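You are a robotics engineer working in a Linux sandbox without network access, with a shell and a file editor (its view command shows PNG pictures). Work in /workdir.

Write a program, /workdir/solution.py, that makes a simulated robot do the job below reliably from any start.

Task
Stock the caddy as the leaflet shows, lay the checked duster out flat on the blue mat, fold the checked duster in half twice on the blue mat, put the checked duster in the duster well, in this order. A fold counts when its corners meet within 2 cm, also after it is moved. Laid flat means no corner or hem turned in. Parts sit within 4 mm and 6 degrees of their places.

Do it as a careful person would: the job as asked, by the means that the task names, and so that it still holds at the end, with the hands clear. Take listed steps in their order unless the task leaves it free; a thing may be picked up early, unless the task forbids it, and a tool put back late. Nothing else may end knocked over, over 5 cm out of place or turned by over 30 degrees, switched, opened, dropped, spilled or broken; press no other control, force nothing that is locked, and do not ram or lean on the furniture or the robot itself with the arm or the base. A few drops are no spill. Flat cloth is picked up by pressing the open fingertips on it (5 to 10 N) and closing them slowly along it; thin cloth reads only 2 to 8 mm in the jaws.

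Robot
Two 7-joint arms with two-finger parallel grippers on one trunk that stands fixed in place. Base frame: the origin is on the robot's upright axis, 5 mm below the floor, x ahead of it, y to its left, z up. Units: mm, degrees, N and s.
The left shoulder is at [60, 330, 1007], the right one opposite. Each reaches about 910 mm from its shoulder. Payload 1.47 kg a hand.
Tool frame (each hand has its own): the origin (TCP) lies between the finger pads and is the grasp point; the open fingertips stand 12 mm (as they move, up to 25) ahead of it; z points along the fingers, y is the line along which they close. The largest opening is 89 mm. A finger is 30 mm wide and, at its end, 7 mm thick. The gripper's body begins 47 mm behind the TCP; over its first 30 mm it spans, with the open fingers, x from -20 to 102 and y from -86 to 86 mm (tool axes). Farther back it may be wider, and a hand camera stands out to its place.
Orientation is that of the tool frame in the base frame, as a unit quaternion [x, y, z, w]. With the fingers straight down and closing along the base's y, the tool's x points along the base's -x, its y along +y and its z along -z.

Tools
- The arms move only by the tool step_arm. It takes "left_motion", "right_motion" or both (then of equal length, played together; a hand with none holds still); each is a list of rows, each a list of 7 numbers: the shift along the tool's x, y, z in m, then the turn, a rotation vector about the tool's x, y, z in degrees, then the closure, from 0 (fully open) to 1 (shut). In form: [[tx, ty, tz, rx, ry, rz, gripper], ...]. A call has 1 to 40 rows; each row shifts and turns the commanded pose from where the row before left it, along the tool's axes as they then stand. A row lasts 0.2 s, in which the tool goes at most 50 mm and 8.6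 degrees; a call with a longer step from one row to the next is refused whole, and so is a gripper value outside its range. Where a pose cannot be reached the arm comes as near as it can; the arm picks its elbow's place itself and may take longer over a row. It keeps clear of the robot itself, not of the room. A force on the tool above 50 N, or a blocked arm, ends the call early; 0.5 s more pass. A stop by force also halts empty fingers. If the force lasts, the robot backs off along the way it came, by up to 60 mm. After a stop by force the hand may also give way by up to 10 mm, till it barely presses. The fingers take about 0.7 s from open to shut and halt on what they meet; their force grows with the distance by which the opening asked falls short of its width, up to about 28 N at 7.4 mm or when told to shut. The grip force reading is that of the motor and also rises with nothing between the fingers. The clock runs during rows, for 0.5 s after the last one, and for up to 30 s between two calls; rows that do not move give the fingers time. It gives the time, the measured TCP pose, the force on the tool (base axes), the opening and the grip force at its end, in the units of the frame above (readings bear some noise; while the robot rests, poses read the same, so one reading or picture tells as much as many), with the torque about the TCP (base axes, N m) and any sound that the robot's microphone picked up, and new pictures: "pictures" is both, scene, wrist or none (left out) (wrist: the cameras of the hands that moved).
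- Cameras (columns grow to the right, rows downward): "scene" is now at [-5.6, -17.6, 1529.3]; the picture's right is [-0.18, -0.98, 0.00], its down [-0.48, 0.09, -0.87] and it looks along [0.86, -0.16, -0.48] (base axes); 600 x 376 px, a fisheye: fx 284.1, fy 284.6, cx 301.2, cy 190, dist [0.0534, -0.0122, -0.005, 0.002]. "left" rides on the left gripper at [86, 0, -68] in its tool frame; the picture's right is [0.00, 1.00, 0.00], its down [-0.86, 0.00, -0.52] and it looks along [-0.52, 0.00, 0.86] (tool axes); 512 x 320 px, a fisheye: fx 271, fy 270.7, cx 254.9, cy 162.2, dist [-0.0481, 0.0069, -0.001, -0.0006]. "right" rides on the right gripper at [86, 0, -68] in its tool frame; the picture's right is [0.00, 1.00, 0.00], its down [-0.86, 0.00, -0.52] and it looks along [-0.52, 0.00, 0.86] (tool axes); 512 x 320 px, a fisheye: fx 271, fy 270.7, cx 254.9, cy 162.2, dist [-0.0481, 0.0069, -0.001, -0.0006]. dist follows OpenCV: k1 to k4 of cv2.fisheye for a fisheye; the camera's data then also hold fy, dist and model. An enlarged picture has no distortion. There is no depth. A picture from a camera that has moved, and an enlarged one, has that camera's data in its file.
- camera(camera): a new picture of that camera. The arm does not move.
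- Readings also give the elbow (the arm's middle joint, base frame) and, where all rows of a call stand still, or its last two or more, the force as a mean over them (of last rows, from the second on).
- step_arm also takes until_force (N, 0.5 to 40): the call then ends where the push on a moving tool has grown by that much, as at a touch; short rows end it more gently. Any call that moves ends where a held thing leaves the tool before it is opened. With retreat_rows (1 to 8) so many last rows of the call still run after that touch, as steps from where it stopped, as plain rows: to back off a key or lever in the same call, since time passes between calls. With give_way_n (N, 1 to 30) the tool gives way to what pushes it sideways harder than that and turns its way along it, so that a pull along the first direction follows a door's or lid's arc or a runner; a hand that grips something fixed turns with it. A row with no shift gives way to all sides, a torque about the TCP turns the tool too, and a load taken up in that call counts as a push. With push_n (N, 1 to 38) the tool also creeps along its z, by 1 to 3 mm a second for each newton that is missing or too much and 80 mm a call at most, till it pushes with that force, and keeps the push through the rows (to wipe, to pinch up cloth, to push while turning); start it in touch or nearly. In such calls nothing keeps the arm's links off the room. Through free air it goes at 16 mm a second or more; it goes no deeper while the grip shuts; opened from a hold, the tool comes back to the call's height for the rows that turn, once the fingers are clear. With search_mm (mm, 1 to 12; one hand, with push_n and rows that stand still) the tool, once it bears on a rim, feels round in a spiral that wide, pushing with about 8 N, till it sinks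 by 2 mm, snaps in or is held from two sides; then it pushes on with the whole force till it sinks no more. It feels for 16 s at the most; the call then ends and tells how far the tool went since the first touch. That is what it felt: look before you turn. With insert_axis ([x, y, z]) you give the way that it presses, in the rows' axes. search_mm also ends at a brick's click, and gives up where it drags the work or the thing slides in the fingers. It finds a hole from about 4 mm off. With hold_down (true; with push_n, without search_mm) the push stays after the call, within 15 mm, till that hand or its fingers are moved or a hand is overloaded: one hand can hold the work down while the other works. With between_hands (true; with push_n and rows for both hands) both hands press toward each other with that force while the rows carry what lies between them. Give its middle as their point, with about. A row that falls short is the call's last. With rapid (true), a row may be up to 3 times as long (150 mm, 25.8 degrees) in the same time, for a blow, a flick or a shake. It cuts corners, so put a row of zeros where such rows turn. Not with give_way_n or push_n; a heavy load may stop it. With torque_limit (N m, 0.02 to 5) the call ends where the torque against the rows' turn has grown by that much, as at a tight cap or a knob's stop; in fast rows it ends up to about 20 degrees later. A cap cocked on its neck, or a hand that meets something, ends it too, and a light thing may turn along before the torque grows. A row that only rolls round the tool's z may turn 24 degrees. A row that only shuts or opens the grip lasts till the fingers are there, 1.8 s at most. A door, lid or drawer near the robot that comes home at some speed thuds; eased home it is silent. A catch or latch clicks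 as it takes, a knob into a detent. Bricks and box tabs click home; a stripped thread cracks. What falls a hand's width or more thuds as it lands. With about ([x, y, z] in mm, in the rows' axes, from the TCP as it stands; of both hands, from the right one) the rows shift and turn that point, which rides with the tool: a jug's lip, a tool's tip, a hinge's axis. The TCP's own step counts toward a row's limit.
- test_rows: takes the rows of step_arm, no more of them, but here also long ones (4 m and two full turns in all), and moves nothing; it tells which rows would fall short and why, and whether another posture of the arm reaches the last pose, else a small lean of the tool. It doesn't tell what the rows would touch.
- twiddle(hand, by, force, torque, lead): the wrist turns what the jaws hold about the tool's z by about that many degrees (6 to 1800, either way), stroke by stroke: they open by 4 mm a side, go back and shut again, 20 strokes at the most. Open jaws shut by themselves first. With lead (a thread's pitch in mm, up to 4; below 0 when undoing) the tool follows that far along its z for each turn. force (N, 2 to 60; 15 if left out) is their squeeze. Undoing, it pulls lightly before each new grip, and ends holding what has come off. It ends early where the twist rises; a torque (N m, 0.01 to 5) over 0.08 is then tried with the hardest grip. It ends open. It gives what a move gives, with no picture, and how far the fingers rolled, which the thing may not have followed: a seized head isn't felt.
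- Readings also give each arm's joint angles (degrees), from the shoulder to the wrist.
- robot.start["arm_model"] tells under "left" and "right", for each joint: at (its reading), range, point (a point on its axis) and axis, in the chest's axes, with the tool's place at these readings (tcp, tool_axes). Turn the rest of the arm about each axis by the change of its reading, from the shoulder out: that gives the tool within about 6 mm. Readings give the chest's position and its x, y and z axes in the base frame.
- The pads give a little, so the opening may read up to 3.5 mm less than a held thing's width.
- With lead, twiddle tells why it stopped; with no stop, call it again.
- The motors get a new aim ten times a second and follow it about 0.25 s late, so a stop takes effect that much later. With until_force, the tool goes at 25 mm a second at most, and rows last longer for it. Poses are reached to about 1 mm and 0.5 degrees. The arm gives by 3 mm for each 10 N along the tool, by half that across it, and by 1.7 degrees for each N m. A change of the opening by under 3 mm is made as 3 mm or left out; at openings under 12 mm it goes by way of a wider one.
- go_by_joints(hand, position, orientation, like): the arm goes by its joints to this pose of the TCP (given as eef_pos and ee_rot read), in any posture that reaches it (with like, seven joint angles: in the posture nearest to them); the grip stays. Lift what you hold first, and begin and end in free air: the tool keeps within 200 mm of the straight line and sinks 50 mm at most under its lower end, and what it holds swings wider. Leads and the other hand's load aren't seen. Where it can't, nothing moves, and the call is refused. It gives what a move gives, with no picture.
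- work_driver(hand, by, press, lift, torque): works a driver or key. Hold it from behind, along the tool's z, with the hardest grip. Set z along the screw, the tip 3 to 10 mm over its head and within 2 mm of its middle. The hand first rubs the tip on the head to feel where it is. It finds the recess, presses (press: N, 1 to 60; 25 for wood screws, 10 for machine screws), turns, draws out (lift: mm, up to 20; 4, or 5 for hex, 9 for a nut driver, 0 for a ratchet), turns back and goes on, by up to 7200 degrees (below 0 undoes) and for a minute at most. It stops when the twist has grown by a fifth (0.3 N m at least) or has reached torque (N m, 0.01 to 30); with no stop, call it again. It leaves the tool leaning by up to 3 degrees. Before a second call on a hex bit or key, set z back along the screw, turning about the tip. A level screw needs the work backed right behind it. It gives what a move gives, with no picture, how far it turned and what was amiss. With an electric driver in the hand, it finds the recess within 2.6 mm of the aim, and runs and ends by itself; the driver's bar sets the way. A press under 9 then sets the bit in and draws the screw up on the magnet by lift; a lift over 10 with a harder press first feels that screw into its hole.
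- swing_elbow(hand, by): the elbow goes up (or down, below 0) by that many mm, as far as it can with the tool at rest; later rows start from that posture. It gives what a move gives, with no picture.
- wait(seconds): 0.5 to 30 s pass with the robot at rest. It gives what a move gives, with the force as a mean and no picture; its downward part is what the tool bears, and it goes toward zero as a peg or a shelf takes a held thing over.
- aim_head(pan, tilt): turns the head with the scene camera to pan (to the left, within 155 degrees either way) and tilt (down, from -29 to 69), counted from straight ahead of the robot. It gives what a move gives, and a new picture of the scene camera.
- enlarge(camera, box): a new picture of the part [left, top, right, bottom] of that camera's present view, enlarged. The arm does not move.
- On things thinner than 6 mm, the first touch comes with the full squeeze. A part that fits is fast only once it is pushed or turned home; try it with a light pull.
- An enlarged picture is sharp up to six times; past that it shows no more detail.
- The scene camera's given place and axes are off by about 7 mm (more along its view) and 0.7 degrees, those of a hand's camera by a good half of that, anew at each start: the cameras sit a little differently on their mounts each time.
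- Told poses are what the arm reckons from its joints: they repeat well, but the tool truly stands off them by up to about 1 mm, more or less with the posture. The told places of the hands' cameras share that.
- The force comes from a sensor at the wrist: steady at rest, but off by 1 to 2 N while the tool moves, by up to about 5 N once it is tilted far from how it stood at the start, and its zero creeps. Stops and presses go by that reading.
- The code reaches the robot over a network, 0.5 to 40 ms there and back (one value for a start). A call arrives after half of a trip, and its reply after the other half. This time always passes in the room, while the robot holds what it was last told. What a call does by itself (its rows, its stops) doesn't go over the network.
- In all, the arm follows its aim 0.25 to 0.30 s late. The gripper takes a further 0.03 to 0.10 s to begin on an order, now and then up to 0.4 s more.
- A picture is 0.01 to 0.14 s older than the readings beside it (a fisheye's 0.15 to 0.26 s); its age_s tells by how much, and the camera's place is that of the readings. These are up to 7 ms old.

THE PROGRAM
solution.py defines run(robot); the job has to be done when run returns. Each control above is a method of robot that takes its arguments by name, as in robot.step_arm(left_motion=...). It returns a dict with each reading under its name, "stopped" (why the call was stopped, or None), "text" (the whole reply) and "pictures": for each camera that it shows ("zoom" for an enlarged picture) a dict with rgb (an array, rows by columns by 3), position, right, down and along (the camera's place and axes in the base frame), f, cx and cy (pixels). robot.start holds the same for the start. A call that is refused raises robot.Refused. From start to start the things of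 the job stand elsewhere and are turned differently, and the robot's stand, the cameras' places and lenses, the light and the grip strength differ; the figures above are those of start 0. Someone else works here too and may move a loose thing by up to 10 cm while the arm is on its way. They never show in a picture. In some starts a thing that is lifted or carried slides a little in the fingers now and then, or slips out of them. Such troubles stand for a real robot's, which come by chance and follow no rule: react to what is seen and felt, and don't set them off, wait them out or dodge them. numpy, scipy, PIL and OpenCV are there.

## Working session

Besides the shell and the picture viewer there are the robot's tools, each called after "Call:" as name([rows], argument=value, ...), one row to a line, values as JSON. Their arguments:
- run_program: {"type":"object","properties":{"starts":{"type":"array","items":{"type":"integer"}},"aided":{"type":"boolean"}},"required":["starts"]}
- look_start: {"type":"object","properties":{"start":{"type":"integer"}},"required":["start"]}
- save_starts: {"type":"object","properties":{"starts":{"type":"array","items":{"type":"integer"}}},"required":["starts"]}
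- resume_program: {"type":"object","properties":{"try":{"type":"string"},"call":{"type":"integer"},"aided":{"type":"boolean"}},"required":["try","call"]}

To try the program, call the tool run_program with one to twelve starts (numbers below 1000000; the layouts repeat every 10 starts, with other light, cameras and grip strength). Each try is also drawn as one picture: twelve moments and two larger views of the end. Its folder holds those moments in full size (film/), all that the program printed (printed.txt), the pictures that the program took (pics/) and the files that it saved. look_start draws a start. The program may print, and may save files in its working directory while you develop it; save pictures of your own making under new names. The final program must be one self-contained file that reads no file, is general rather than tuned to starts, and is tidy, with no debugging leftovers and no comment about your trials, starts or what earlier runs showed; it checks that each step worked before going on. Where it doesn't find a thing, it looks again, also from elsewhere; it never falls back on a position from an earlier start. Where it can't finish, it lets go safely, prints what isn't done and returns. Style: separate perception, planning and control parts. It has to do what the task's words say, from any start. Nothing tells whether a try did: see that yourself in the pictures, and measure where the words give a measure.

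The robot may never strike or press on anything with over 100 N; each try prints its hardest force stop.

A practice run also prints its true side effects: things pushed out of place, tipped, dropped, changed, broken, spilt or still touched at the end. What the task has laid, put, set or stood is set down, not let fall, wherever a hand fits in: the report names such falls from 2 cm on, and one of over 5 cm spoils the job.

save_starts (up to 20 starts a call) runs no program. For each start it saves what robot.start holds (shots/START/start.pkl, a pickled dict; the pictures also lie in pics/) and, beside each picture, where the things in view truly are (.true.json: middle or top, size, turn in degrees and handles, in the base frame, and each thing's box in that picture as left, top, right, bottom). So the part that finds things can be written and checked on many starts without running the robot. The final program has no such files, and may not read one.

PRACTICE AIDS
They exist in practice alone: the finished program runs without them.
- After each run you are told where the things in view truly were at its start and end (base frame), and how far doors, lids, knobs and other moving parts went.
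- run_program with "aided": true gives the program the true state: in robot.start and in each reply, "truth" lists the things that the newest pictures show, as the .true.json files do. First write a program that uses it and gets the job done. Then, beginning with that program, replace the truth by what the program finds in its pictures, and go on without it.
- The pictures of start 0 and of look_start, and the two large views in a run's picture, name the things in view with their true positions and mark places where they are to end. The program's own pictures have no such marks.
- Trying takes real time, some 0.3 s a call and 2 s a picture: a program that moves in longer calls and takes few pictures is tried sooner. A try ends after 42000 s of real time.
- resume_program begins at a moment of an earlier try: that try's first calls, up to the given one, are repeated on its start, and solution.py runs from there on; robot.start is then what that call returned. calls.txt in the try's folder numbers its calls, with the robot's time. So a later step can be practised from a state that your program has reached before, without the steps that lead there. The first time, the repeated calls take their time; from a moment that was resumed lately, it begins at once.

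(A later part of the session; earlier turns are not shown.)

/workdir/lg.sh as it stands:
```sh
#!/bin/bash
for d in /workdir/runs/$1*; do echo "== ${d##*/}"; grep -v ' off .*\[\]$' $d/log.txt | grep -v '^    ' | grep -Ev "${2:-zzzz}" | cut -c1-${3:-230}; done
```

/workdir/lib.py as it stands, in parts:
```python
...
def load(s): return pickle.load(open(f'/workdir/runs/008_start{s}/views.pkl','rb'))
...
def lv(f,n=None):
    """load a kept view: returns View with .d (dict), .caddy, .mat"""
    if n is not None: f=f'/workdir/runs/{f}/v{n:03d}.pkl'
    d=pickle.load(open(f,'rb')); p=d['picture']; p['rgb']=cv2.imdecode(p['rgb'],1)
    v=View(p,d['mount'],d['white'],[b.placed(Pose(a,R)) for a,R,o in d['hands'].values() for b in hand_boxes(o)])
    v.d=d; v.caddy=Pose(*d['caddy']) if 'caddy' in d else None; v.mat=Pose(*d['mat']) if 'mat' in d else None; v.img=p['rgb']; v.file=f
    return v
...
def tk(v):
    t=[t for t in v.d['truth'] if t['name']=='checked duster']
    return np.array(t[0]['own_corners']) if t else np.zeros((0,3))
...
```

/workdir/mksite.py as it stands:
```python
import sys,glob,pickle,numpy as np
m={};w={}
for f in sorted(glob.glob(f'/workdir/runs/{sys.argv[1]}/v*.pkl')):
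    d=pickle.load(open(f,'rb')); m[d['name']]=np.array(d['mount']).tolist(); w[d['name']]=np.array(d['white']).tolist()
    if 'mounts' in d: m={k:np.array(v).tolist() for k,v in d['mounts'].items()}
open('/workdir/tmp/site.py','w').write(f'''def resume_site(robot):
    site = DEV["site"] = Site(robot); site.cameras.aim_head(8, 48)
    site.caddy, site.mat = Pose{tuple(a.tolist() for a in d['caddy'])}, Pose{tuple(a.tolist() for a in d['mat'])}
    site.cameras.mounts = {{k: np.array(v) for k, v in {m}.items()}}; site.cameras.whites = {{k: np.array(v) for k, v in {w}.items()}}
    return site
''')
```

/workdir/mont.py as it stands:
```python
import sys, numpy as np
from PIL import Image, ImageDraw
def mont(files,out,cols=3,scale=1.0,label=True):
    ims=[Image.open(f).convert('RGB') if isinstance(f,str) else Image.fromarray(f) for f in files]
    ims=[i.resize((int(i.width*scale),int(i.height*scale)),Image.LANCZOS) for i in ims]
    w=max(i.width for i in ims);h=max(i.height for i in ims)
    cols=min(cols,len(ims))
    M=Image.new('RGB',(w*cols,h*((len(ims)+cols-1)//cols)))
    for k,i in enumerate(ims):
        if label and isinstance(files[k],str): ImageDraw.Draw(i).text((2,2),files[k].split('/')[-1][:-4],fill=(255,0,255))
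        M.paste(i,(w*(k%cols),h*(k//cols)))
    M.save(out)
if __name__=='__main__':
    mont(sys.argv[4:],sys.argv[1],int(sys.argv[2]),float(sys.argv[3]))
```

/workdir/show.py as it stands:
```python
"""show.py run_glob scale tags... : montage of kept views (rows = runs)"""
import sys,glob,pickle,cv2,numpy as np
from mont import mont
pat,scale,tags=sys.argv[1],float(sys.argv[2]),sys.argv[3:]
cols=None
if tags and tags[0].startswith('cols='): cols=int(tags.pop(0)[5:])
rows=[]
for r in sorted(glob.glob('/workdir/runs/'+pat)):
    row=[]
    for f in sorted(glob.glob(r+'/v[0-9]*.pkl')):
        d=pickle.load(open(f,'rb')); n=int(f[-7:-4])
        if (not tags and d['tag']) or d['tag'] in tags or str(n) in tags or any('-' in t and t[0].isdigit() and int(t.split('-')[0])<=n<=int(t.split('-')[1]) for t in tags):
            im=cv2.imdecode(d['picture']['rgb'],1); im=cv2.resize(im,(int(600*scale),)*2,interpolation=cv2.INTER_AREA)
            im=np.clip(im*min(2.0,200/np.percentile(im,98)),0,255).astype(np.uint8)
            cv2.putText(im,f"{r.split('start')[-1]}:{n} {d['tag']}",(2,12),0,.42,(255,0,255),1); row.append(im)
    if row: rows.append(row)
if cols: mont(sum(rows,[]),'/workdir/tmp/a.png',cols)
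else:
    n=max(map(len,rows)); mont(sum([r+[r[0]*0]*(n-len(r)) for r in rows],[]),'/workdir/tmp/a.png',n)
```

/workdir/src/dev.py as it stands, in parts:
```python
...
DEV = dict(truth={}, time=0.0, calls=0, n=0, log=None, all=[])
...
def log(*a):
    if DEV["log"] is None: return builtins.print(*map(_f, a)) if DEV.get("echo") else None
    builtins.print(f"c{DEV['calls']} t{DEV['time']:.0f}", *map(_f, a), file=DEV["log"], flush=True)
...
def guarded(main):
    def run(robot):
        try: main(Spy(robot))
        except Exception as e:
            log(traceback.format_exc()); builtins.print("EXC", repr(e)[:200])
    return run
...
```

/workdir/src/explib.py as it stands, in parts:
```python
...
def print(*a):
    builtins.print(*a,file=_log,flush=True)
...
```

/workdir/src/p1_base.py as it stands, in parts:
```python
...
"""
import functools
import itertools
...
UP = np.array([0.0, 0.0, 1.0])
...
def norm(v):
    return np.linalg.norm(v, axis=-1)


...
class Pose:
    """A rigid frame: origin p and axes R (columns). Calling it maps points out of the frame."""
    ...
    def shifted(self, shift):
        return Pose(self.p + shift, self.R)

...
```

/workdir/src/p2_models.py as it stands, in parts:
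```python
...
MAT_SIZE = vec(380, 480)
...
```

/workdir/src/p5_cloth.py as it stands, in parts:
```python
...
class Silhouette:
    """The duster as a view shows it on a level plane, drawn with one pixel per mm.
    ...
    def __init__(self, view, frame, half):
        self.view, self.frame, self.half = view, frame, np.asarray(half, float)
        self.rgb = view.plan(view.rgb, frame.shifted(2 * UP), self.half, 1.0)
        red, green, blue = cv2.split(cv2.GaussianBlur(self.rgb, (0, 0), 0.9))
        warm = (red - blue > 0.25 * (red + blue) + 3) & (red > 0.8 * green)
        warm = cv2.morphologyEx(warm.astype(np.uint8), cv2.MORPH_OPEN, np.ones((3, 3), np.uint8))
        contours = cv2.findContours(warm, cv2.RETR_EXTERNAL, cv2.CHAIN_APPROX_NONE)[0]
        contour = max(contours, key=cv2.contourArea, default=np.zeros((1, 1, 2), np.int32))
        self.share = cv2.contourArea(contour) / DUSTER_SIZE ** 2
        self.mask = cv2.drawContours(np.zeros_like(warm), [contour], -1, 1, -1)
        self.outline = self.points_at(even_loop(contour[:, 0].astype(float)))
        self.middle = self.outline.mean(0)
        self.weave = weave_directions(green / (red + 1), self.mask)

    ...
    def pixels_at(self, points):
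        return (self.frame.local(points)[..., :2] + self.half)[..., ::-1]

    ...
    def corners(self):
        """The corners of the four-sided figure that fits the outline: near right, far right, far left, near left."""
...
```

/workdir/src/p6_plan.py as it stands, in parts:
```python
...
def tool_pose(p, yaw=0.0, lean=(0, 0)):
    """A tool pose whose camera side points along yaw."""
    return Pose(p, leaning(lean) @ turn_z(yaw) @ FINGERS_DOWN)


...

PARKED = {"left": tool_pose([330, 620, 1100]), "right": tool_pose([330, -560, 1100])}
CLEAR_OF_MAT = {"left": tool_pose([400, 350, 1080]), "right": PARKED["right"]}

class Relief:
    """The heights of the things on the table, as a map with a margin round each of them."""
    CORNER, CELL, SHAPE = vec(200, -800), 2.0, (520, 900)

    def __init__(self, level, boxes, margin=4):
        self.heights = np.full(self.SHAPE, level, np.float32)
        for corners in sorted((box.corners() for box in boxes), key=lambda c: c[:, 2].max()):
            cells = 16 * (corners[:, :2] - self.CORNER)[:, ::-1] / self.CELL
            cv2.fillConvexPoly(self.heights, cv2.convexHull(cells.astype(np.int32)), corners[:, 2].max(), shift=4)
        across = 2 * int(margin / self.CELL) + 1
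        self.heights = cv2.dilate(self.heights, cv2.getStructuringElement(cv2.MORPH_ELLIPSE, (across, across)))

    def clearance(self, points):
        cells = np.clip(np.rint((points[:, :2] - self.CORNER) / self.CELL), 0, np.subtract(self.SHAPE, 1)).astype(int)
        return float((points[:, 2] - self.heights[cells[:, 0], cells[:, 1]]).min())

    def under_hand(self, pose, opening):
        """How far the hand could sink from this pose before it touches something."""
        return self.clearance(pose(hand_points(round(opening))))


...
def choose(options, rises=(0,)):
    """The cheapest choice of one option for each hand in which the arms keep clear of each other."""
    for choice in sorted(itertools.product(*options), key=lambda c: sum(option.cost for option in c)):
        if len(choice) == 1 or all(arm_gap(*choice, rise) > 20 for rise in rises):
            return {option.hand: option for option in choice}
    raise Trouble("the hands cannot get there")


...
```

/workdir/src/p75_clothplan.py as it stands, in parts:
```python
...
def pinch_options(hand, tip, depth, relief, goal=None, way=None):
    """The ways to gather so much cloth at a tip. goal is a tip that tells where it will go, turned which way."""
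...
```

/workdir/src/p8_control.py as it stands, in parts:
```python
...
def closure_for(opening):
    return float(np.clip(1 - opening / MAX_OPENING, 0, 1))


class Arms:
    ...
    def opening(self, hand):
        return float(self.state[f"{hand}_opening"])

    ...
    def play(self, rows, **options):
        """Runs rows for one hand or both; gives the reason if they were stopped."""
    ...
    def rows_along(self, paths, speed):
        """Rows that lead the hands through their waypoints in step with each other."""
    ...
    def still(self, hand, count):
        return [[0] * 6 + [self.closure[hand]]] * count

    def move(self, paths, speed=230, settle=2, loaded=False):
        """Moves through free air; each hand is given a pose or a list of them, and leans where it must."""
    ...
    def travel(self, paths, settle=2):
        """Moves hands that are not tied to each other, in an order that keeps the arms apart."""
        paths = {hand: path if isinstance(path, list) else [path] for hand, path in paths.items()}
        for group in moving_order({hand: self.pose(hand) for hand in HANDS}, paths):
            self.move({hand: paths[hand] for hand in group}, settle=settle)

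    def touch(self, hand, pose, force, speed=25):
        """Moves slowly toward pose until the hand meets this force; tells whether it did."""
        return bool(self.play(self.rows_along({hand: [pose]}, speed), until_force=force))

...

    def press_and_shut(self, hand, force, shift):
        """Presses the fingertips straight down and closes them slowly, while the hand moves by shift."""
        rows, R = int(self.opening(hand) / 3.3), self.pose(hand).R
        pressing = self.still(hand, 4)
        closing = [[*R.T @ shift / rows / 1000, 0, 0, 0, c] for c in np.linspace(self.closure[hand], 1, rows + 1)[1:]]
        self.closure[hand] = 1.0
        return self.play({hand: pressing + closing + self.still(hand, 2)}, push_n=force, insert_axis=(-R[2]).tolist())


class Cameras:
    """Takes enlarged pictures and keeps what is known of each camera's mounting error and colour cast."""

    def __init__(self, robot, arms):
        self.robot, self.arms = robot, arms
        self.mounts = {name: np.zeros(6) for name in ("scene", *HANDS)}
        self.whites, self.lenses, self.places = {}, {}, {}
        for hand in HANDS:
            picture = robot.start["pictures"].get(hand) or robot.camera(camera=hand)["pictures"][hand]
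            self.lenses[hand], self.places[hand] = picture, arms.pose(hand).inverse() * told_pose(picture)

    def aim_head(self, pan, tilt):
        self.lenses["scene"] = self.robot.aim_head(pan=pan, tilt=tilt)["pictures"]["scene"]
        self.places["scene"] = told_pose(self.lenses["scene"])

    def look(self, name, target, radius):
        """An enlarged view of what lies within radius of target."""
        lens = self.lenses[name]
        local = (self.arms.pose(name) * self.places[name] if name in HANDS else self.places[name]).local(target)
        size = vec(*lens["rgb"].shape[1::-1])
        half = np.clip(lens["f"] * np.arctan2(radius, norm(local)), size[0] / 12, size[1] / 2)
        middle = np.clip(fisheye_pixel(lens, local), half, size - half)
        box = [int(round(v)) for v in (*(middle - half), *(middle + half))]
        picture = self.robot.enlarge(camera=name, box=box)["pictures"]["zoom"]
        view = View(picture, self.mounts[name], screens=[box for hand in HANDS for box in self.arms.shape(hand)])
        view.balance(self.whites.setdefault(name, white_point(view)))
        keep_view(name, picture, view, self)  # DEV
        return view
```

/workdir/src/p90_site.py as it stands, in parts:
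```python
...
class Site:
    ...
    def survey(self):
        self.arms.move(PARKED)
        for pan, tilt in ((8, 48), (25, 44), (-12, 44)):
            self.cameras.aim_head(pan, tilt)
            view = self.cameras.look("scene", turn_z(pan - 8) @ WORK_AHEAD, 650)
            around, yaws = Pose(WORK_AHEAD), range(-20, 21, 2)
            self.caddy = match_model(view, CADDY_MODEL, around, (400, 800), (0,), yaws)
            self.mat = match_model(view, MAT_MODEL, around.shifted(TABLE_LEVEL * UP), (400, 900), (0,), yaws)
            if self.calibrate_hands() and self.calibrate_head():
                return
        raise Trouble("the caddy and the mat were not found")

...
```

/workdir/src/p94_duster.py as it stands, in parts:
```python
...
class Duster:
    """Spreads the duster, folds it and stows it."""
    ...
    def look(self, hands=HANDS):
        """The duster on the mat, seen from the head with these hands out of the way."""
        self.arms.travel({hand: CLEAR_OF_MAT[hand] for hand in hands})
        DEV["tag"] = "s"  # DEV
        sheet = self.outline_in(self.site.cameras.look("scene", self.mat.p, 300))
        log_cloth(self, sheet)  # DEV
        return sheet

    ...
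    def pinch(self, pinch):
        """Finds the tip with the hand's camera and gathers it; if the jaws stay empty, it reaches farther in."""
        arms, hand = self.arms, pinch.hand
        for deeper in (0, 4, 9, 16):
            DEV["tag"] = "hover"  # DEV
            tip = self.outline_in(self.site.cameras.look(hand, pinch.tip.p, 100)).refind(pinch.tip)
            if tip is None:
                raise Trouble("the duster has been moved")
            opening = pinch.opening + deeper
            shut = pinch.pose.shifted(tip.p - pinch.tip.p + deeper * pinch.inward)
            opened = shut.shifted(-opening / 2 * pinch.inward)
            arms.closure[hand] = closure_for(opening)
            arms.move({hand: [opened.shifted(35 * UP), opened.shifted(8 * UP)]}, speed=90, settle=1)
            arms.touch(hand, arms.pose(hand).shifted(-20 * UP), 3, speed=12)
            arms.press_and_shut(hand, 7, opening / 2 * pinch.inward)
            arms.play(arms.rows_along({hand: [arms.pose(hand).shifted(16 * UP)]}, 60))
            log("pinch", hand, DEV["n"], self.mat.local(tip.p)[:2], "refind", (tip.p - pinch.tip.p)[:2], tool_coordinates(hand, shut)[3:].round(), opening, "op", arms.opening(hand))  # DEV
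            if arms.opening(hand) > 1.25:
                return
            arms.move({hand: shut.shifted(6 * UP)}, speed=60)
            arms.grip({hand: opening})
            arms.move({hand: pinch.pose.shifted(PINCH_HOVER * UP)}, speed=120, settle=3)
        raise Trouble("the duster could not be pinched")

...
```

```bash
cd /workdir; ./lg.sh 031 'pair|pinch' 200;  python3 show.py '031*' .26 s
```

```text
== 031_start4
c15 t25 hands [0.99 0.95] {scene:[0. 0. 0. 0. 0. 0.] left:[ 0.1 -2.7 -6.7  0.2 -0.4 -0.3] right:[ 1.2  3.4 -3.3 -0.4  0.2  0.4]} [-0.2 -1.2 -1.4  0.2] [-0.2 -0.3 -1.4  0.4]
c18 t30 head 0.94 [ 4.6  1.6 -6.3  0.4 -0.6 -0.7]
c20 t33 LOOK 12 share 0.32 [147 173 126 236] rag 17 | [[42,25,2],[-34,-6,17],[102,-143,2],[94,20,7]] open 0.29 top 57
c20 t33 foot 190.00 112 168.54
c22 t34 LOOK 13 share 0.32 [148 173 125 236] rag 17 | [[42,25,2],[-34,-6,17],[102,-143,2],[94,20,7]] open 0.29 top 57
c32 t58 LOOK 15 share 0.23 [171  60 220 126] rag 23 | [[-13,-70,4],[-88,-97,109],[-51,34,2],[-21,-5,2]] open 0.21 top 111
c40 t79    STOPPED: stopped in row 17 (left hand): the held thing left the tool; the commanded pose is now the measured one [[ 0.2 -0.1  0. ]]
c40 t79 width 224.93 [ 0.2 -0.1  0. ] [0.80 3.10]
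c41 t79    taut 17 [[-99,-6,226],[-96,-66,334],[-92,1,124],[23,-48,66]] open 0.17 top 343
c43 t85    down 18 [[-1,21,34],[73,-88,34],[-47,-39,14],[-70,-73,4]] open 0.28 top 56
c49 t96 LOOK 19 share 0.39 [216 180 219 131] rag 28 | [[21,43,46],[119,-106,32],[-46,-40,2],[-70,-73,2]] open 0.31 top 55
c59 t120 LOOK 21 share 0.34 [109 170 175 240] rag 46 | [[-96,64,27],[41,68,5],[-33,-96,80],[-56,71,13]] open 0.3 top 102
c61 t125 TROUBLE <run_path>.Trouble: the duster has been moved
c66 t134 LOOK 23 share 0.33 [ 97 217 167 195] rag 24 | [[-95,60,30],[38,65,18],[-16,-171,38],[-55,65,15]] open 0.33 top 62
c68 t138 TROUBLE <run_path>.Trouble: the duster has been moved
c72 t144 LOOK 25 share 0.33 [ 97 217 166 195] rag 24 | [[-95,60,30],[38,65,18],[-16,-171,38],[-55,65,15]] open 0.33 top 62
c74 t148 TROUBLE <run_path>.Trouble: the duster has been moved
c78 t154 LOOK 27 share 0.33 [ 97 218 166 194] rag 24 | [[-95,60,30],[38,65,18],[-16,-171,38],[-55,65,15]] open 0.33 top 62
c80 t159 TROUBLE <run_path>.Trouble: the duster has been moved
c84 t165 LOOK 29 share 0.33 [ 97 217 166 195] rag 24 | [[-95,60,30],[38,65,18],[-16,-171,38],[-55,65,15]] open 0.33 top 62
c86 t169 TROUBLE <run_path>.Trouble: the duster has been moved
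c90 t176 LOOK 31 share 0.33 [ 96 216 167 195] rag 24 | [[-95,60,30],[38,65,18],[-16,-171,38],[-55,65,15]] open 0.33 top 62
c92 t180 TROUBLE <run_path>.Trouble: the duster has been moved
c96 t186 LOOK 33 share 0.33 [ 97 216 167 195] rag 24 | [[-95,60,30],[38,65,18],[-16,-171,38],[-55,65,15]] open 0.33 top 62
c98 t190 TROUBLE <run_path>.Trouble: the duster has been moved
c102 t197 LOOK 35 share 0.33 [ 96 217 166 195] rag 24 | [[-95,60,30],[38,65,18],[-16,-171,38],[-55,65,15]] open 0.33 top 62
c104 t201 TROUBLE <run_path>.Trouble: the duster has been moved
c108 t208 LOOK 37 share 0.33 [ 96 217 167 195] rag 24 | [[-95,60,30],[38,65,18],[-16,-171,38],[-55,65,15]] open 0.33 top 62
c110 t212 TROUBLE <run_path>.Trouble: the duster has been moved
c112 t215 Traceback (most recent call last):
  File "solution.py", line 1610, in run
  File "solution.py", line 1624, in main
  File "solution.py", line 1452, in spread
<run_path>.Trouble: the duster does not lie flat

== 031_start5
c15 t24 hands [0.99 1.00] {scene:[0. 0. 0. 0. 0. 0.] left:[-1.1  0.4  2.6 -0.1  0.7 -0.3] right:[ 3.1  5.4  2.3  0.  -0.2  0. ]} [ 0.5 -0.5 -0.5 -0.2] [-0.4 -0.9 -0.5 -0.5]
c18 t29 head 0.97 [ 2.8  1.5  2.4 -0.7 -0.2  0.2]
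c20 t32 LOOK 12 share 0.30 [238 164 190  81] rag 16 | [[10,24,2],[-21,-48,17],[159,-59,2],[78,58,2]] open 0.29 top 48
c20 t32 foot 179.00 112 116.21
c22 t33 LOOK 13 share 0.30 [234 164 192  80] rag 16 | [[10,24,2],[-21,-48,17],[159,-59,2],[78,58,2]] open 0.29 top 48
c32 t58 LOOK 15 share 0.23 [145  78 202 134] rag 24 | [[-32,-93,9],[-91,-95,112],[-112,10,2],[-33,-49,23]] open 0.19 top 111
c32 t58 TROUBLE <run_path>.Trouble: the hands cannot get there
c37 t68 LOOK 16 share 0.25 [134 116 241 133] rag 19 | [[-24,-119,2],[-78,-83,29],[-110,5,2],[-34,-55,16]] open 0.22 top 49
c44 t85    off right [ 603.3   80.5 1170.9  -30.    22.6    8.2] 47.52 15.04 11.19 [175.30 -48.70 -91.20 60.80 -65.70 92.10 74.70] [right hand out of reach, approached as far as the arm can: row 20 (r
c44 t85 TROUBLE <run_path>.Trouble: the right hand fell short of its aim
c49 t99 LOOK 18 share 0.18 [ 89 145 150 128] rag 31 | [[-104,212,2],[-110,159,8],[-60,114,59],[-58,109,2]] open 0.2 top 77
c56 t114    off right [ 619.    68.6 1168.7  -30.    12.    20.8] 245.90 125.58 2.98 [175.10 -73.90 -92.10 65.80 -61.00 77.50 -37.60] [right hand out of reach, approached as far as the arm can: row 5 
c56 t114 TROUBLE <run_path>.Trouble: the right hand fell short of its aim
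c61 t126 LOOK 20 share 0.23 [147 142 136 129] rag 16 | [[-86,182,7],[-124,146,2],[-50,61,2],[-54,158,2]] open 0.2 top 71
c68 t141    off right [ 603.3   80.5 1170.9  -30.    22.6    8.2] 238.45 131.49 11.19 [175.40 -67.40 -93.00 65.50 -68.00 96.50 -38.90] [right hand out of reach, approached as far as the arm can: row 5
c68 t141 TROUBLE <run_path>.Trouble: the right hand fell short of its aim
c73 t152 LOOK 22 share 0.25 [179 123  98 206] rag 22 | [[-98,207,2],[-95,147,7],[-34,54,2],[-46,160,2]] open 0.22 top 64
c83 t178 LOOK 24 share 0.31 [149 264 100 200] rag 45 | [[-52,-55,26],[-30,-33,25],[-89,70,2],[-55,69,2]] open 0.29 top 94
c91 t201 width 306.66 [-0.2  3.2 -0.3] [2.70 2.70]
c92 t201    taut 26 [[-61,-21,240],[-132,-45,255],[-76,169,282],[-57,84,111]] open 0.21 top 335
c94 t207    down 27 [[40,-97,2],[13,-128,14],[81,91,2],[-105,-29,2]] open 0.47 top 45
c100 t215 LOOK 28 share 0.57 [129 305 300 188] rag 38 | [[40,-96,2],[15,-122,11],[82,85,2],[-105,-29,2]] open 0.49 top 38
c113 t243 width 222.91 [-0.3  3.2 -0.3] [2.70 4.90]
c114 t243    taut 31 [[-98,13,235],[-137,-19,280],[-104,192,309],[-99,109,113]] open 0.18 top 332
c116 t249    down 32 [[18,-54,5],[23,-94,20],[67,100,2],[-118,-3,2]] open 0.46 top 41
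c122 t259 LOOK 33 share 0.55 [169 283 281 164] rag 34 | [[29,-62,2],[27,-94,18],[66,98,2],[-118,-5,2]] open 0.49 top 44
c136 t295 width 292.10 [-0.3  3.  -0.9] [2.70 3.50]
c137 t295    taut 36 [[-96,-57,223],[-30,-67,344],[-118,29,126],[-84,186,311]] open 0.2 top 349
c139 t301    down 37 [[0,-164,7],[138,-164,47],[-84,-87,13],[83,93,10]] open 0.4 top 53
c145 t312 LOOK 38 share 0.49 [184 323 231 127] rag 46 | [[22,-218,8],[181,-200,2],[-70,-125,11],[104,51,8]] open 0.42 top 42
c158 t342 width 274.99 [-0.4  3.1 -0.8] [3.50 1.60]
c159 t342    taut 41 [[-76,-70,323],[-82,-43,54],[-131,222,97],[-82,184,314]] open 0.14 top 324
c161 t349    down 42 [[91,-177,19],[-166,-151,15],[-144,125,7],[86,91,18]] open 0.83 top 26
c167 t359 LOOK 43 share 0.94 [263 269 288 291] rag 17 | [[110,-175,10],[-164,-151,15],[-144,125,7],[111,106,16]] open 0.9 top 19
c180 t387 width 250.82 [ 0.2  3.  -1.1] [2.70 1.60]
c181 t387    taut 46 [[-70,-78,317],[-94,-71,70],[-115,204,86],[-78,178,322]] open 0.15 top 324
c183 t394    down 47 [[104,-140,18],[-167,-151,15],[-160,125,8],[94,92,21]] open 0.9 top 24
c189 t405 LOOK 48 share 0.96 [256 283 298 291] rag 20 | [[103,-154,26],[-167,-151,15],[-160,125,8],[105,100,16]] open 0.91 top 25
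c202 t435 width 267.22 [-0.2  3.1 -1. ] [2.40 1.90]
c203 t435    taut 51 [[-80,-95,51],[-85,-91,331],[-83,183,321],[-70,166,48]] open 0.13 top 330
c205 t442    down 52 [[-171,-171,2],[84,-171,29],[86,97,23],[-148,105,4]] open 0.89 top 30
c209 t447 Traceback (most recent call last):
  File "solution.py", line 1610, in run
  File "solution.py", line 1624, in main
  File "solution.py", line 1452, in spread
<run_path>.Trouble: the duster does not lie flat

== 031_start7
c15 t24 hands [0.99 0.92] {scene:[0. 0. 0. 0. 0. 0.] left:[-1.4 -1.2  2.8 -0.3 -0.4 -0.1] right:[-2.7 -0.   0.5  0.2 -0.3  0.3]} [-0.4 -0.2 -0.9  0.4] [-0.7  0.5 -0.9  0.3]
c18 t30 head 0.92 [ 4.4 -1.1  2.6  0.2 -1.1  0.4]
c20 t32 LOOK 12 share 0.28 [167 144 100 259] rag 44 | [[-36,45,2],[-98,29,9],[20,-80,2],[23,49,8]] open 0.26 top 53
c20 t32 foot 181.00 112 93.26
c22 t34 LOOK 13 share 0.28 [167 143 102 259] rag 43 | [[-36,45,2],[-98,29,9],[20,-80,2],[23,49,8]] open 0.26 top 53
c32 t58 LOOK 15 share 0.39 [296 165 107 216] rag 40 | [[-82,-23,11],[-80,-104,91],[-194,45,2],[-13,86,2]] open 0.36 top 102
c40 t80 width 311.54 [-0.2  3.1 -0.4] [3.60 2.90]
c41 t80    taut 17 [[-126,-22,265],[-91,-141,317],[-86,24,117],[-72,171,314]] open 0.23 top 335
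c43 t87    down 18 [[18,-82,10],[72,-207,14],[-105,-76,2],[91,94,19]] open 0.45 top 39
c49 t95 LOOK 19 share 0.56 [255 207 150 295] rag 28 | [[16,-78,23],[77,-208,12],[-106,-73,2],[106,105,7]] open 0.5 top 28
c63 t128 width 262.07 [0.3 2.4 0.1] [2.90 1.90]
c64 t128    taut 22 [[-70,210,75],[-92,-39,62],[-74,-61,311],[-83,197,302]] open 0.08 top 327
c66 t134    down 23 [[-133,114,2],[-158,-151,11],[93,-183,12],[87,76,5]] open 0.81 top 28
c72 t145 LOOK 24 share 0.99 [290 297 279 278] rag 24 | [[-134,115,2],[-158,-151,11],[108,-189,10],[141,76,22]] open 0.93 top 21
c93 t186 width 260.61 [0.1 2.4 0. ] [1.90 2.40]
c94 t186    taut 28 [[-78,179,309],[-69,-68,323],[-107,-102,69],[-87,171,61]] open 0.18 top 326
c96 t192    down 29 [[97,70,13],[103,-170,26],[-153,-196,2],[-149,82,2]] open 0.92 top 36
c102 t202 LOOK 30 share 1.03 [296 287 293 296] rag 20 | [[102,76,10],[119,-184,2],[-152,-196,2],[-147,84,2]] open 0.96 top 21
c115 t231 width 275.73 [0.  2.8 0.4] [1.90 1.70]
c116 t231    taut 33 [[-82,178,69],[-89,-79,47],[-82,-91,301],[-88,189,306]] open 0.12 top 319
c117 t238    STOPPED: stopped in row 28 (right hand): the held thing left the tool; the commanded pose is now the measured one [[0.6 0.8 0.5] [0.3 0.2 0.2]]
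c117 t238 TROUBLE <run_path>.Trouble: a move was stopped in row 28 (right hand): the held thing left the tool; the commanded pose is now the measured one
c122 t246 LOOK 34 share 1.00 [298 278 289 297] rag 30 | [[-141,85,2],[-153,-178,16],[114,-184,11],[87,79,19]] open 0.93 top 18
c135 t274 width 271.72 [0.3 2.5 0.1] [1.90 2.90]
c136 t274    taut 37 [[-78,179,309],[-75,-74,331],[-79,-116,77],[-68,155,70]] open 0.1 top 330
c138 t281    down 38 [[96,69,14],[96,-177,29],[-147,-199,2],[-144,85,2]] open 0.84 top 34
c144 t291 LOOK 39 share 1.01 [280 295 293 289] rag 18 | [[115,69,13],[128,-199,2],[-147,-199,2],[-143,85,2]] open 0.94 top 14
c165 t332 width 264.16 [0.2 2.7 0. ] [2.90 2.40]
c166 t332    taut 43 [[-88,171,65],[-97,-101,54],[-77,-79,310],[-77,176,309]] open 0.13 top 322
c168 t338    down 44 [[-138,61,2],[-149,-212,9],[96,-180,8],[97,68,15]] open 0.9 top 33
c174 t347 LOOK 45 share 1.01 [290 291 281 296] rag 23 | [[-139,61,2],[-149,-212,9],[125,-201,12],[110,66,13]] open 0.95 top 13
c187 t376 width 282.25 [0.2 2.4 0.2] [1.90 1.70]
c188 t376    taut 48 [[-78,178,310],[-72,-92,327],[-80,-90,54],[-70,174,62]] open 0.11 top 326
c190 t382    down 49 [[96,71,14],[98,-193,27],[-171,-175,2],[-142,103,2]] open 0.92 top 33
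c196 t392 LOOK 50 share 1.04 [292 290 289 294] rag 11 | [[108,70,14],[117,-203,8],[-171,-175,2],[-142,103,2]] open 0.96 top 16
== 031_start9
c15 t25 hands [1.00 0.91] {scene:[0. 0. 0. 0. 0. 0.] left:[-1.1 -1.   3.4  0.1  0.1  0.3] right:[ 5.8 -0.5  5.7  0.1 -0.1  0.2]} [ 0.7 -0.2 -0.5  0.5] [ 1.2 -0.7 -0.5  0.3]
c18 t30 head 0.89 [ 9.7  3.  13.7  0.5 -0.1 -0.4]
c20 t33 LOOK 12 share 0.33 [140 172 136 243] rag 30 | [[59,15,1],[-19,-15,7],[125,-132,1],[124,13,1]] open 0.3 top 61
c20 t33 foot 190.00 112 65.00
c22 t34 LOOK 13 share 0.33 [140 172 136 243] rag 30 | [[59,15,1],[-19,-15,7],[125,-132,1],[124,13,1]] open 0.3 top 61
c32 t59 LOOK 15 share 0.36 [170 257 156 157] rag 37 | [[-83,106,1],[-75,-106,91],[-100,38,3],[-60,90,8]] open 0.32 top 101
c40 t76 width 209.39 [-0.1  2.5 -0.2] [2.40 2.80]
c41 t76    taut 17 [[-77,181,311],[-85,-34,316],[-200,18,148],[-70,173,305]] open 0.34 top 329
c43 t83    down 18 [[89,35,16],[82,-169,15],[-102,-124,1],[97,28,13]] open 0.39 top 33
c49 t92 LOOK 19 share 0.44 [243 227 110 221] rag 46 | [[98,47,3],[88,-174,24],[-102,-124,1],[103,31,7]] open 0.4 top 33
c62 t120 width 193.90 [0.6 2.2 0.1] [4.80 4.00]
c63 t120    taut 22 [[-30,169,334],[-100,-46,346],[-158,82,180],[-26,172,314]] open 0.2 top 346
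c65 t127    down 23 [[127,30,45],[64,-162,37],[-94,-58,22],[137,25,32]] open 0.33 top 51
c71 t137 LOOK 24 share 0.40 [207 255 119 178] rag 22 | [[148,31,23],[53,-178,26],[-97,-65,1],[146,23,14]] open 0.37 top 44
c81 t161 LOOK 26 share 0.42 [214 295 121 222] rag 31 | [[-73,197,4],[-117,126,17],[-66,-113,81],[-79,47,1]] open 0.4 top 88
c89 t186 width 387.60 [0.  2.7 0.3] [2.80 2.00]
c90 t186    taut 28 [[-68,165,318],[-88,-3,132],[-85,-206,303],[-51,18,182]] open 0.19 top 330
c92 t192    down 29 [[75,166,16],[-110,-8,7],[66,-199,1],[-23,13,6]] open 0.47 top 26
c98 t202 LOOK 30 share 0.60 [279 297 279 297] rag 182 | [[91,163,10],[-112,-8,7],[80,-203,13],[-25,9,8]] open 0.55 top 22
c111 t231 width 266.43 [0.2 1.9 0. ] [2.40 2.00]
c112 t231    taut 33 [[-106,179,51],[-80,181,311],[-81,-79,318],[-94,-51,45]] open 0.09 top 326
c114 t238    down 34 [[-146,85,20],[86,55,15],[85,-207,21],[-162,-178,6]] open 0.85 top 29
c120 t246 LOOK 35 share 0.98 [286 290 284 278] rag 17 | [[-144,85,20],[123,54,15],[112,-214,16],[-161,-180,6]] open 0.93 top 20
c133 t274 width 247.34 [-0.1  2.1  0.3] [2.40 2.00]
c134 t274    taut 38 [[-90,220,91],[-71,172,315],[-75,-76,307],[-81,-46,66]] open 0.17 top 324
c136 t281    down 39 [[-157,87,12],[103,37,16],[103,-189,11],[-162,-192,5]] open 0.91 top 22
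c142 t290 LOOK 40 share 0.99 [284 277 286 291] rag 18 | [[-157,87,12],[112,52,14],[113,-201,11],[-162,-192,5]] open 0.93 top 17
c156 t324 width 266.82 [ 0.3  1.5 -0.1] [2.00 2.40]
c157 t324    taut 43 [[-62,193,59],[-85,-72,55],[-85,-91,311],[-80,181,315]] open 0.1 top 325
c159 t331    down 44 [[-177,56,1],[-161,-219,3],[89,-211,9],[94,58,13]] open 0.95 top 24
c165 t340 LOOK 45 share 1.03 [294 293 283 292] rag 18 | [[-177,56,1],[-161,-219,3],[104,-216,12],[101,58,6]] open 0.96 top 12
c178 t368 width 231.27 [-0.4  2.1  0.4] [2.00 2.00]
c179 t368    taut 48 [[-55,232,90],[-122,-26,43],[-90,-76,324],[-66,178,306]] open 0.2 top 326
c181 t375    down 49 [[-160,89,1],[-170,-189,3],[83,-187,22],[108,39,9]] open 0.92 top 22
c187 t385 LOOK 50 share 1.02 [298 279 289 297] rag 19 | [[-160,89,1],[-170,-189,3],[101,-205,15],[112,45,8]] open 0.94 top 15
c200 t414 width 273.85 [0.1 1.2 0. ] [1.60 2.00]
c201 t414    taut 53 [[-76,177,309],[-75,-85,316],[-96,-124,71],[-82,137,45]] open 0.11 top 327
c203 t421    down 54 [[98,62,15],[98,-193,14],[-170,-205,1],[-151,65,3]] open 0.94 top 32
c209 t430 LOOK 55 share 1.03 [297 286 286 291] rag 11 | [[111,67,19],[106,-194,10],[-170,-205,1],[-151,65,3]] open 0.96 top 19
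```

View /workdir/tmp/a.png

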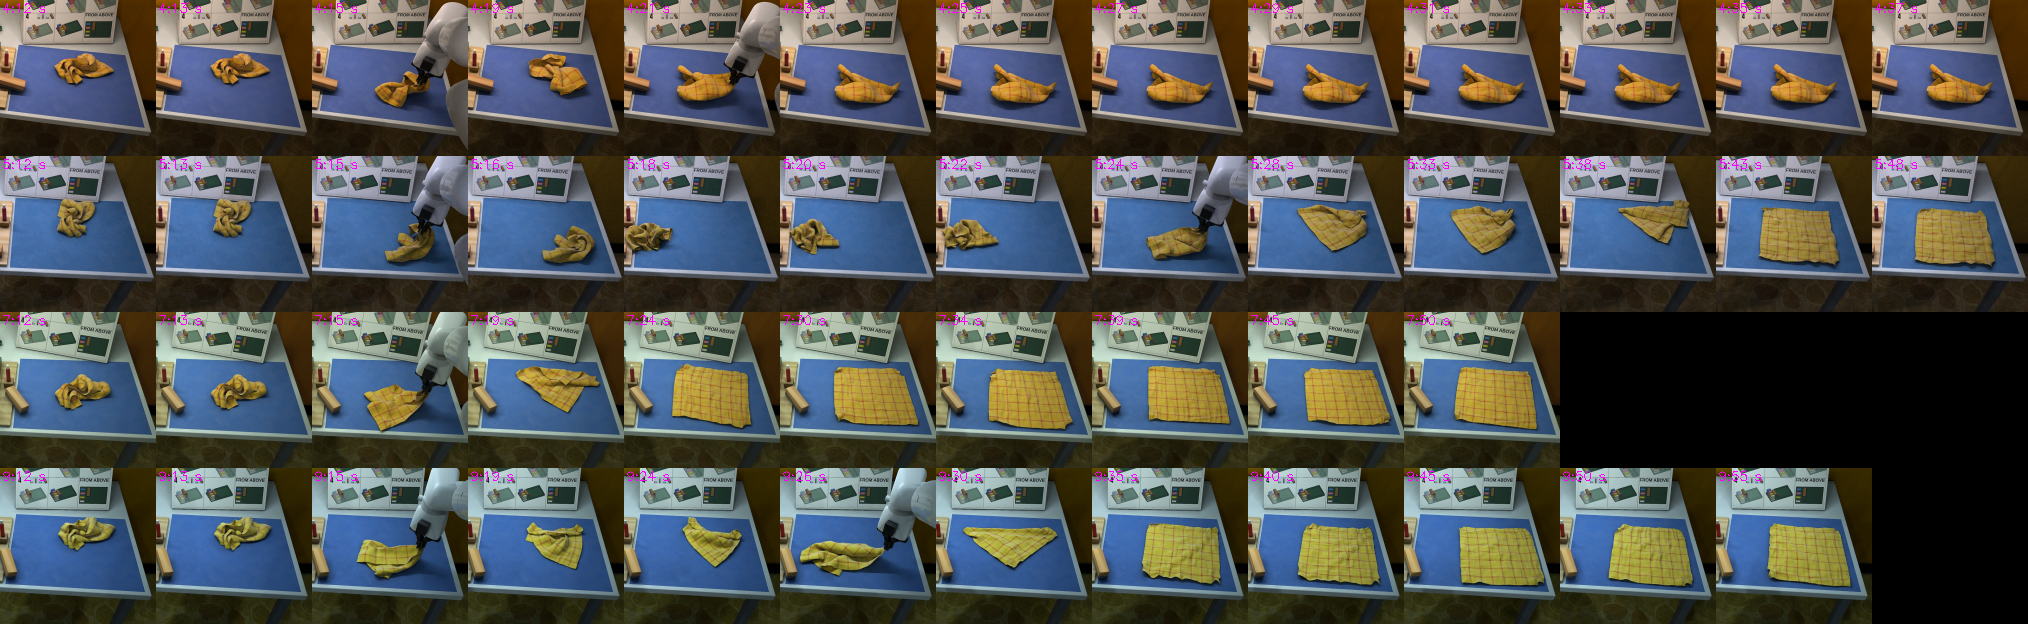

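```bash
cd /workdir && cat >> lib.py <<'E'
def sil(v): return Silhouette(v, v.mat * Pose([-6, -4, 0]), MAT_SIZE / 2 + [7, 10])
def draw_sil(S,K=()):
    im=np.clip(S.rgb*210/max(1,np.percentile(S.rgb,98)),0,255).astype(np.uint8).copy()
    cv2.polylines(im,[S.pixels_at(S.outline).round().astype(np.int32)],True,(255,0,255),1)
    for k in K: cv2.circle(im,tuple(S.pixels_at(k).round().astype(int).tolist()),3,(0,255,0),-1)
    return im[::-1,::-1].copy()
def states(run):
    out=[]
    with open(f'/workdir/runs/{run}/states.pkl','rb') as f:
        while True:
            try: out.append(pickle.load(f))
            except EOFError: return out
def bright(im,size=None):
    im=np.clip(im*min(2.5,210/np.percentile(im,98)),0,255).astype(np.uint8)
    return im if size is None else cv2.resize(im,size,interpolation=cv2.INTER_AREA)
E
python3 -c "
from lib import *
ims=[bright(lv('031_start4',24).img,(500,395)),draw_sil(sil(lv('031_start4',24)))]
for r,n in (('7',30),('7',50),('9',45),('5',48)):
    v=lv('031_start'+r,n); ims.append(draw_sil(sil(v),tk(v)))
mont([cv2.resize(i,(450,356)) for i in ims],'tmp/a.png',3)
print(lv('031_start4',24).d['white'])
for s in states('031_start5'):
    if 19<s['call']<50: print(s['call'],np.round(s['right_eef_pos']),np.round(s['right_joint angles']),np.round(s['right_elbow']))
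" | awk '!seen[$2$3$4$5]++'
```

```text
[1.04 1.   0.95]
21 [ 330. -560. 1100.] [ 16. -34. -40. 117. -21.  90. -19.] [ -57. -400. 1272.]
23 [ 700. -141.  832.] [ 31.  50. -24.  69.  20.  65. -83.] [ 289. -215. 1158.]
25 [ 683. -141.  771.] [ 34.  52. -24.  77.  23.  56. -85.] [ 287. -203. 1151.]
26 [ 683. -141.  769.] [ 34.  52. -24.  77.  23.  56. -85.] [ 288. -203. 1150.]
27 [ 706. -140.  771.] [ 31.  56. -24.  68.  23.  60. -84.] [ 303. -209. 1129.]
28 [ 705. -141.  781.] [ 31.  55. -24.  68.  22.  61. -84.] [ 301. -210. 1135.]
29 [ 603.   80. 1171.] [ 64.  36. -48.  51.  23.  78.  58.] [ 182. -168. 1225.]
30 [ 637. -239.  847.] [ 45.  38. -45.  97.  30.  58.  20.] [ 233. -209. 1217.]
33 [ 638. -239.  776.] [ 43.  44. -41.  98.  36.  51.  17.] [ 255. -197. 1189.]
34 [ 638. -240.  777.] [ 43.  44. -41.  98.  36.  51.  17.] [ 255. -197. 1188.]
35 [ 637. -239.  985.] [ 46.  30. -50.  84.  23.  77.  25.] [ 211. -231. 1244.]
36 [ 329. -560. 1099.] [ 36. -47. -48. 116. -33.  98.  -6.] [ -70. -473. 1234.]
38 [ 584. -192.  834.] [ 142.  -41. -118.  108.  -42.   58.  -38.] [ 255. -422. 1212.]
40 [ 553. -189.  772.] [ 143.  -43. -122.  115.  -49.   50.  -32.] [ 263. -429. 1200.]
41 [ 553. -190.  767.] [ 143.  -44. -123.  115.  -50.   49.  -32.] [ 265. -429. 1198.]
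42 [ 575. -193.  767.] [ 145.  -46. -124.  110.  -50.   51.  -33.] [ 276. -427. 1188.]
43 [ 574. -194.  779.] [ 144.  -45. -122.  111.  -49.   53.  -33.] [ 270. -429. 1193.]
44 [ 602.   44. 1140.] [175. -49. -91.  61. -66.  92.  75.] [ 284. -296. 1199.]
45 [602.  44. 776.] [ 165.  -69. -111.   95.  -90.   57.   97.] [ 344. -354. 1093.]
46 [602.  44. 778.] [ 165.  -69. -111.   95.  -90.   57.   97.] [ 344. -354. 1093.]
47 [603.  44. 984.] [163. -56. -95.  87. -71.  73.  86.] [ 309. -352. 1169.]
48 [ 328. -559. 1102.] [ 73. -79. -41. 110. -56. 129.  21.] [  11. -609. 1100.]
```

View /workdir/tmp/a.png

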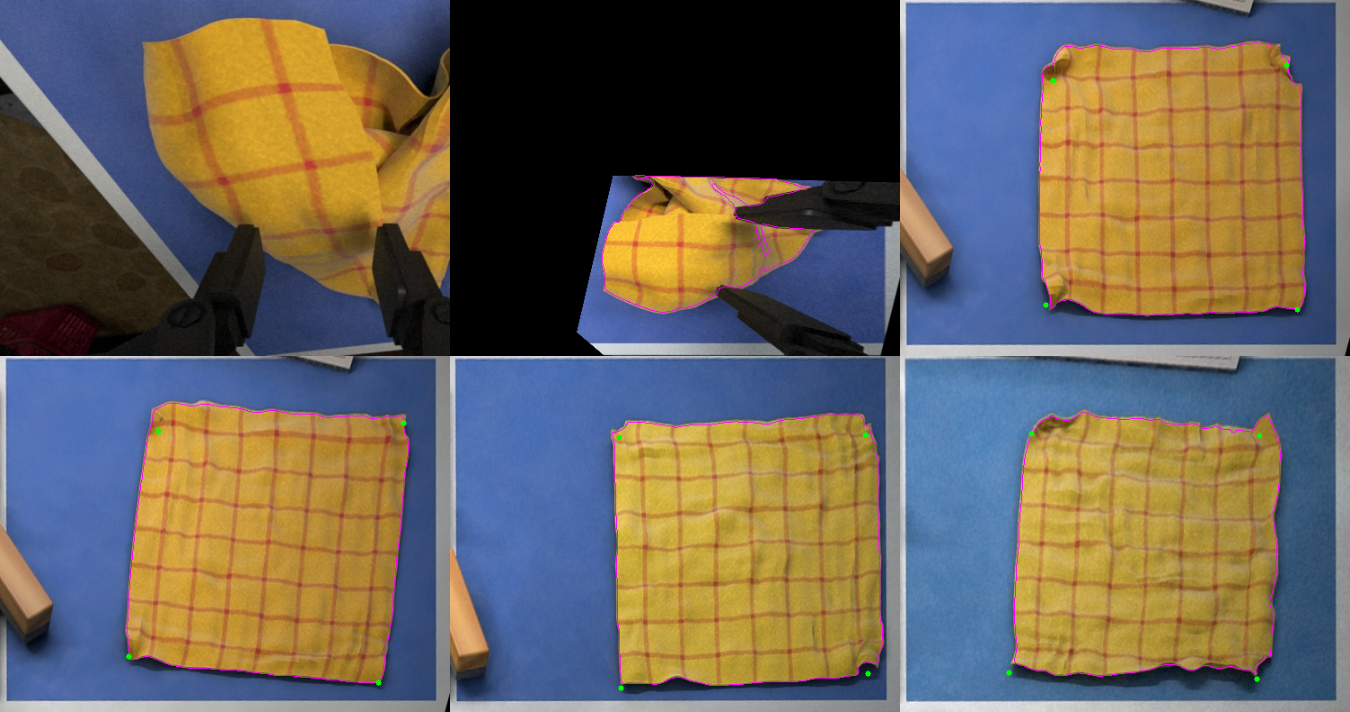

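```bash
cd /workdir
python3 - <<'E'
s=open('src/p6_plan.py').read()
a=s.index('PARKED = '); b=s.index('class Relief')
s=s[:a]+'''PARKED = {"left": tool_pose([480, 600, 1100]), "right": tool_pose([480, -580, 1100])}
PARKED_JOINTS = [-30, 15, 0, 80, 0, 85, -30]
CLEAR_OF_MAT = {"left": tool_pose([540, 400, 1080]), "right": PARKED["right"]}


'''+s[b:]
open('src/p6_plan.py','w').write(s)
s=open('src/p8_control.py').read()
s=s.replace('''    def touch(self''','''    def park(self, poses):
        """Moves to these poses, high over the table, and there restores a posture that has drifted."""
        for attempt in range(2):
            try:
                self.travel(poses)
            except Trouble:
                if attempt:
                    raise
            for hand, pose in poses.items():
                joints = self.state[f"{hand}_joint angles"]
                if joints[1] < 0 or abs(joints[2]) > 30 or joints[5] < 0:
                    self.restore(hand, pose)
            if all(norm(self.pose(hand).p - pose.p) < 25 for hand, pose in poses.items()):
                return

    def restore(self, hand, pose):
        before = self.state[f"{hand}_joint angles"]  # DEV
        with contextlib.suppress(self.robot.Refused):
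            self.state.update(self.robot.go_by_joints(hand=hand, position=pose.p.tolist(), like=PARKED_JOINTS,
                                                      orientation=Rotation.from_matrix(pose.R).as_quat().tolist()))
        log("   restore", hand, np.round(before), np.round(self.state[f"{hand}_joint angles"]), self.state["stopped"])  # DEV

    def touch(self''')
a=s.index('    def press_and_shut'); b=s.index('class Cameras')
s=s[:a]+'''    def press_and_slide(self, hand, force, opening, shift):
        """Presses the fingertips straight down and moves them slowly to this opening, while the hand moves by shift."""
        rows, R = 1 + int(abs(self.opening(hand) - opening) / 3.5), self.pose(hand).R
        pressing, closures = self.still(hand, 4), np.linspace(self.closure[hand], closure_for(opening), rows + 1)[1:]
        self.closure[hand] = closures[-1]
        sliding = [[*R.T @ shift / rows / 1000, 0, 0, 0, closure] for closure in closures]
        return self.play({hand: pressing + sliding + self.still(hand, 2)}, push_n=force, insert_axis=(-R[2]).tolist())


'''+s[b:]
open('src/p8_control.py','w').write(s)
s=open('src/p1_base.py').read()
s=s.replace("import functools","import contextlib\nimport functools")
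open('src/p1_base.py','w').write(s)
s=open('src/p90_site.py').read()
s=s.replace("self.arms.move(PARKED)","self.arms.park(PARKED)")
open('src/p90_site.py','w').write(s)
s=open('src/p94_duster.py').read()
s=s.replace("self.arms.travel({hand: CLEAR_OF_MAT","self.arms.park({hand: CLEAR_OF_MAT")
s=s.replace("arms.press_and_shut(hand, 7, opening","arms.press_and_slide(hand, 7, 0, opening")
open('src/p94_duster.py','w').write(s)
s=open('src/p5_cloth.py').read()
s=s.replace('''        contours = cv2.findC''','''        warm = cv2.morphologyEx(warm, cv2.MORPH_CLOSE, cv2.getStructuringElement(cv2.MORPH_ELLIPSE, (9, 9)))
        contours = cv2.findC''')
open('src/p5_cloth.py','w').write(s)
E
cat > exp/i1.py <<'E'
def iron(D, hand, tip, inset, travel, force):
    A = D.arms; pin = choose([pinch_options(hand, tip, inset, D.relief)])[hand]
    A.closure[hand] = 1; P = pin.pose
    A.move({hand: [P.shifted(150 * UP), P.shifted(40 * UP)]}, settle=0); A.move({hand: P.shifted(10 * UP)}, speed=80, settle=1)
    A.touch(hand, P.shifted(-10 * UP), 2, speed=12)
    A.press_and_slide(hand, force, travel, -travel / 2 * pin.inward)
    A.play(A.rows_along({hand: [A.pose(hand).shifted(70 * UP)]}, 80)); A.move({hand: A.pose(hand).shifted(100 * UP)})
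def main(robot):
    site = resume_site(robot); D = Duster(site); S = D.look()
    for k, hand, f in ((3, "left", 3), (2, "left", 6), (1, "right", 10)):
        iron(D, hand, S.corners[k], 55, 60, f); S = D.look()
run = guarded(main)
E
python3 mksite.py 031_start7; ./build.sh tmp/site.py exp/i1.py
```

```text
1664 solution.py
```

Call:
resume_program(try="031_start7", call=102, aided=true)

```text
start 7: the program ran to its end; ended at 270 s after 33 calls; force stops 0; side effects: none; picture: runs/032_start7/film.png
truly, at the start (base frame, mm): chalk carton middle [525.0, 593.0, 785.0], turned -86.0 degrees; chalk carton middle [531.0, 505.0, 785.0], turned -86.0 degrees; chalk carton middle [538.0, 418.0, 785.0], turned -86.0 degrees; chalk carton middle [557.0, 206.0, 785.0], turned 16.0 degrees; board rubber middle [623.0, 126.0, 758.0], turned 132.0 degrees; chalk holder middle [710.0, 172.0, 795.0], turned -86.0 degrees; checked duster middle [705.0, -111.0, 749.0], its own corners [[679.0, -59.0, 733.0], [618.0, -80.0, 740.0], [744.0, -180.0, 733.0], [738.0, -51.0, 739.0]], 26% lying open; blue mat top [719.0, -102.0, 732.0], turned -86.0 degrees; duster well top [719.0, 328.0, 748.0], turned -86.0 degrees; caddy kit board middle [665.0, 395.0, 749.0], turned -86.0 degrees
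truly, at the end (base frame, mm): chalk carton middle [525.0, 593.0, 785.0], turned -86.0 degrees; chalk carton middle [531.0, 505.0, 785.0], turned -86.0 degrees; chalk carton middle [538.0, 418.0, 785.0], turned -86.0 degrees; chalk carton middle [557.0, 206.0, 785.0], turned 16.0 degrees; board rubber middle [623.0, 126.0, 758.0], turned 132.0 degrees; chalk holder middle [710.0, 172.0, 795.0], turned -86.0 degrees; checked duster middle [714.0, -119.0, 733.0], its own corners [[836.0, 11.0, 737.0], [853.0, -261.0, 733.0], [574.0, -260.0, 733.0], [576.0, 25.0, 733.0]], 96% lying open; blue mat top [719.0, -102.0, 732.0], turned -86.0 degrees; duster well top [719.0, 328.0, 748.0], turned -86.0 degrees; caddy kit board middle [665.0, 395.0, 749.0], turned -86.0 degrees; blackboard caddy middle [713.0, 399.0, 760.0], turned -86.0 degrees
```

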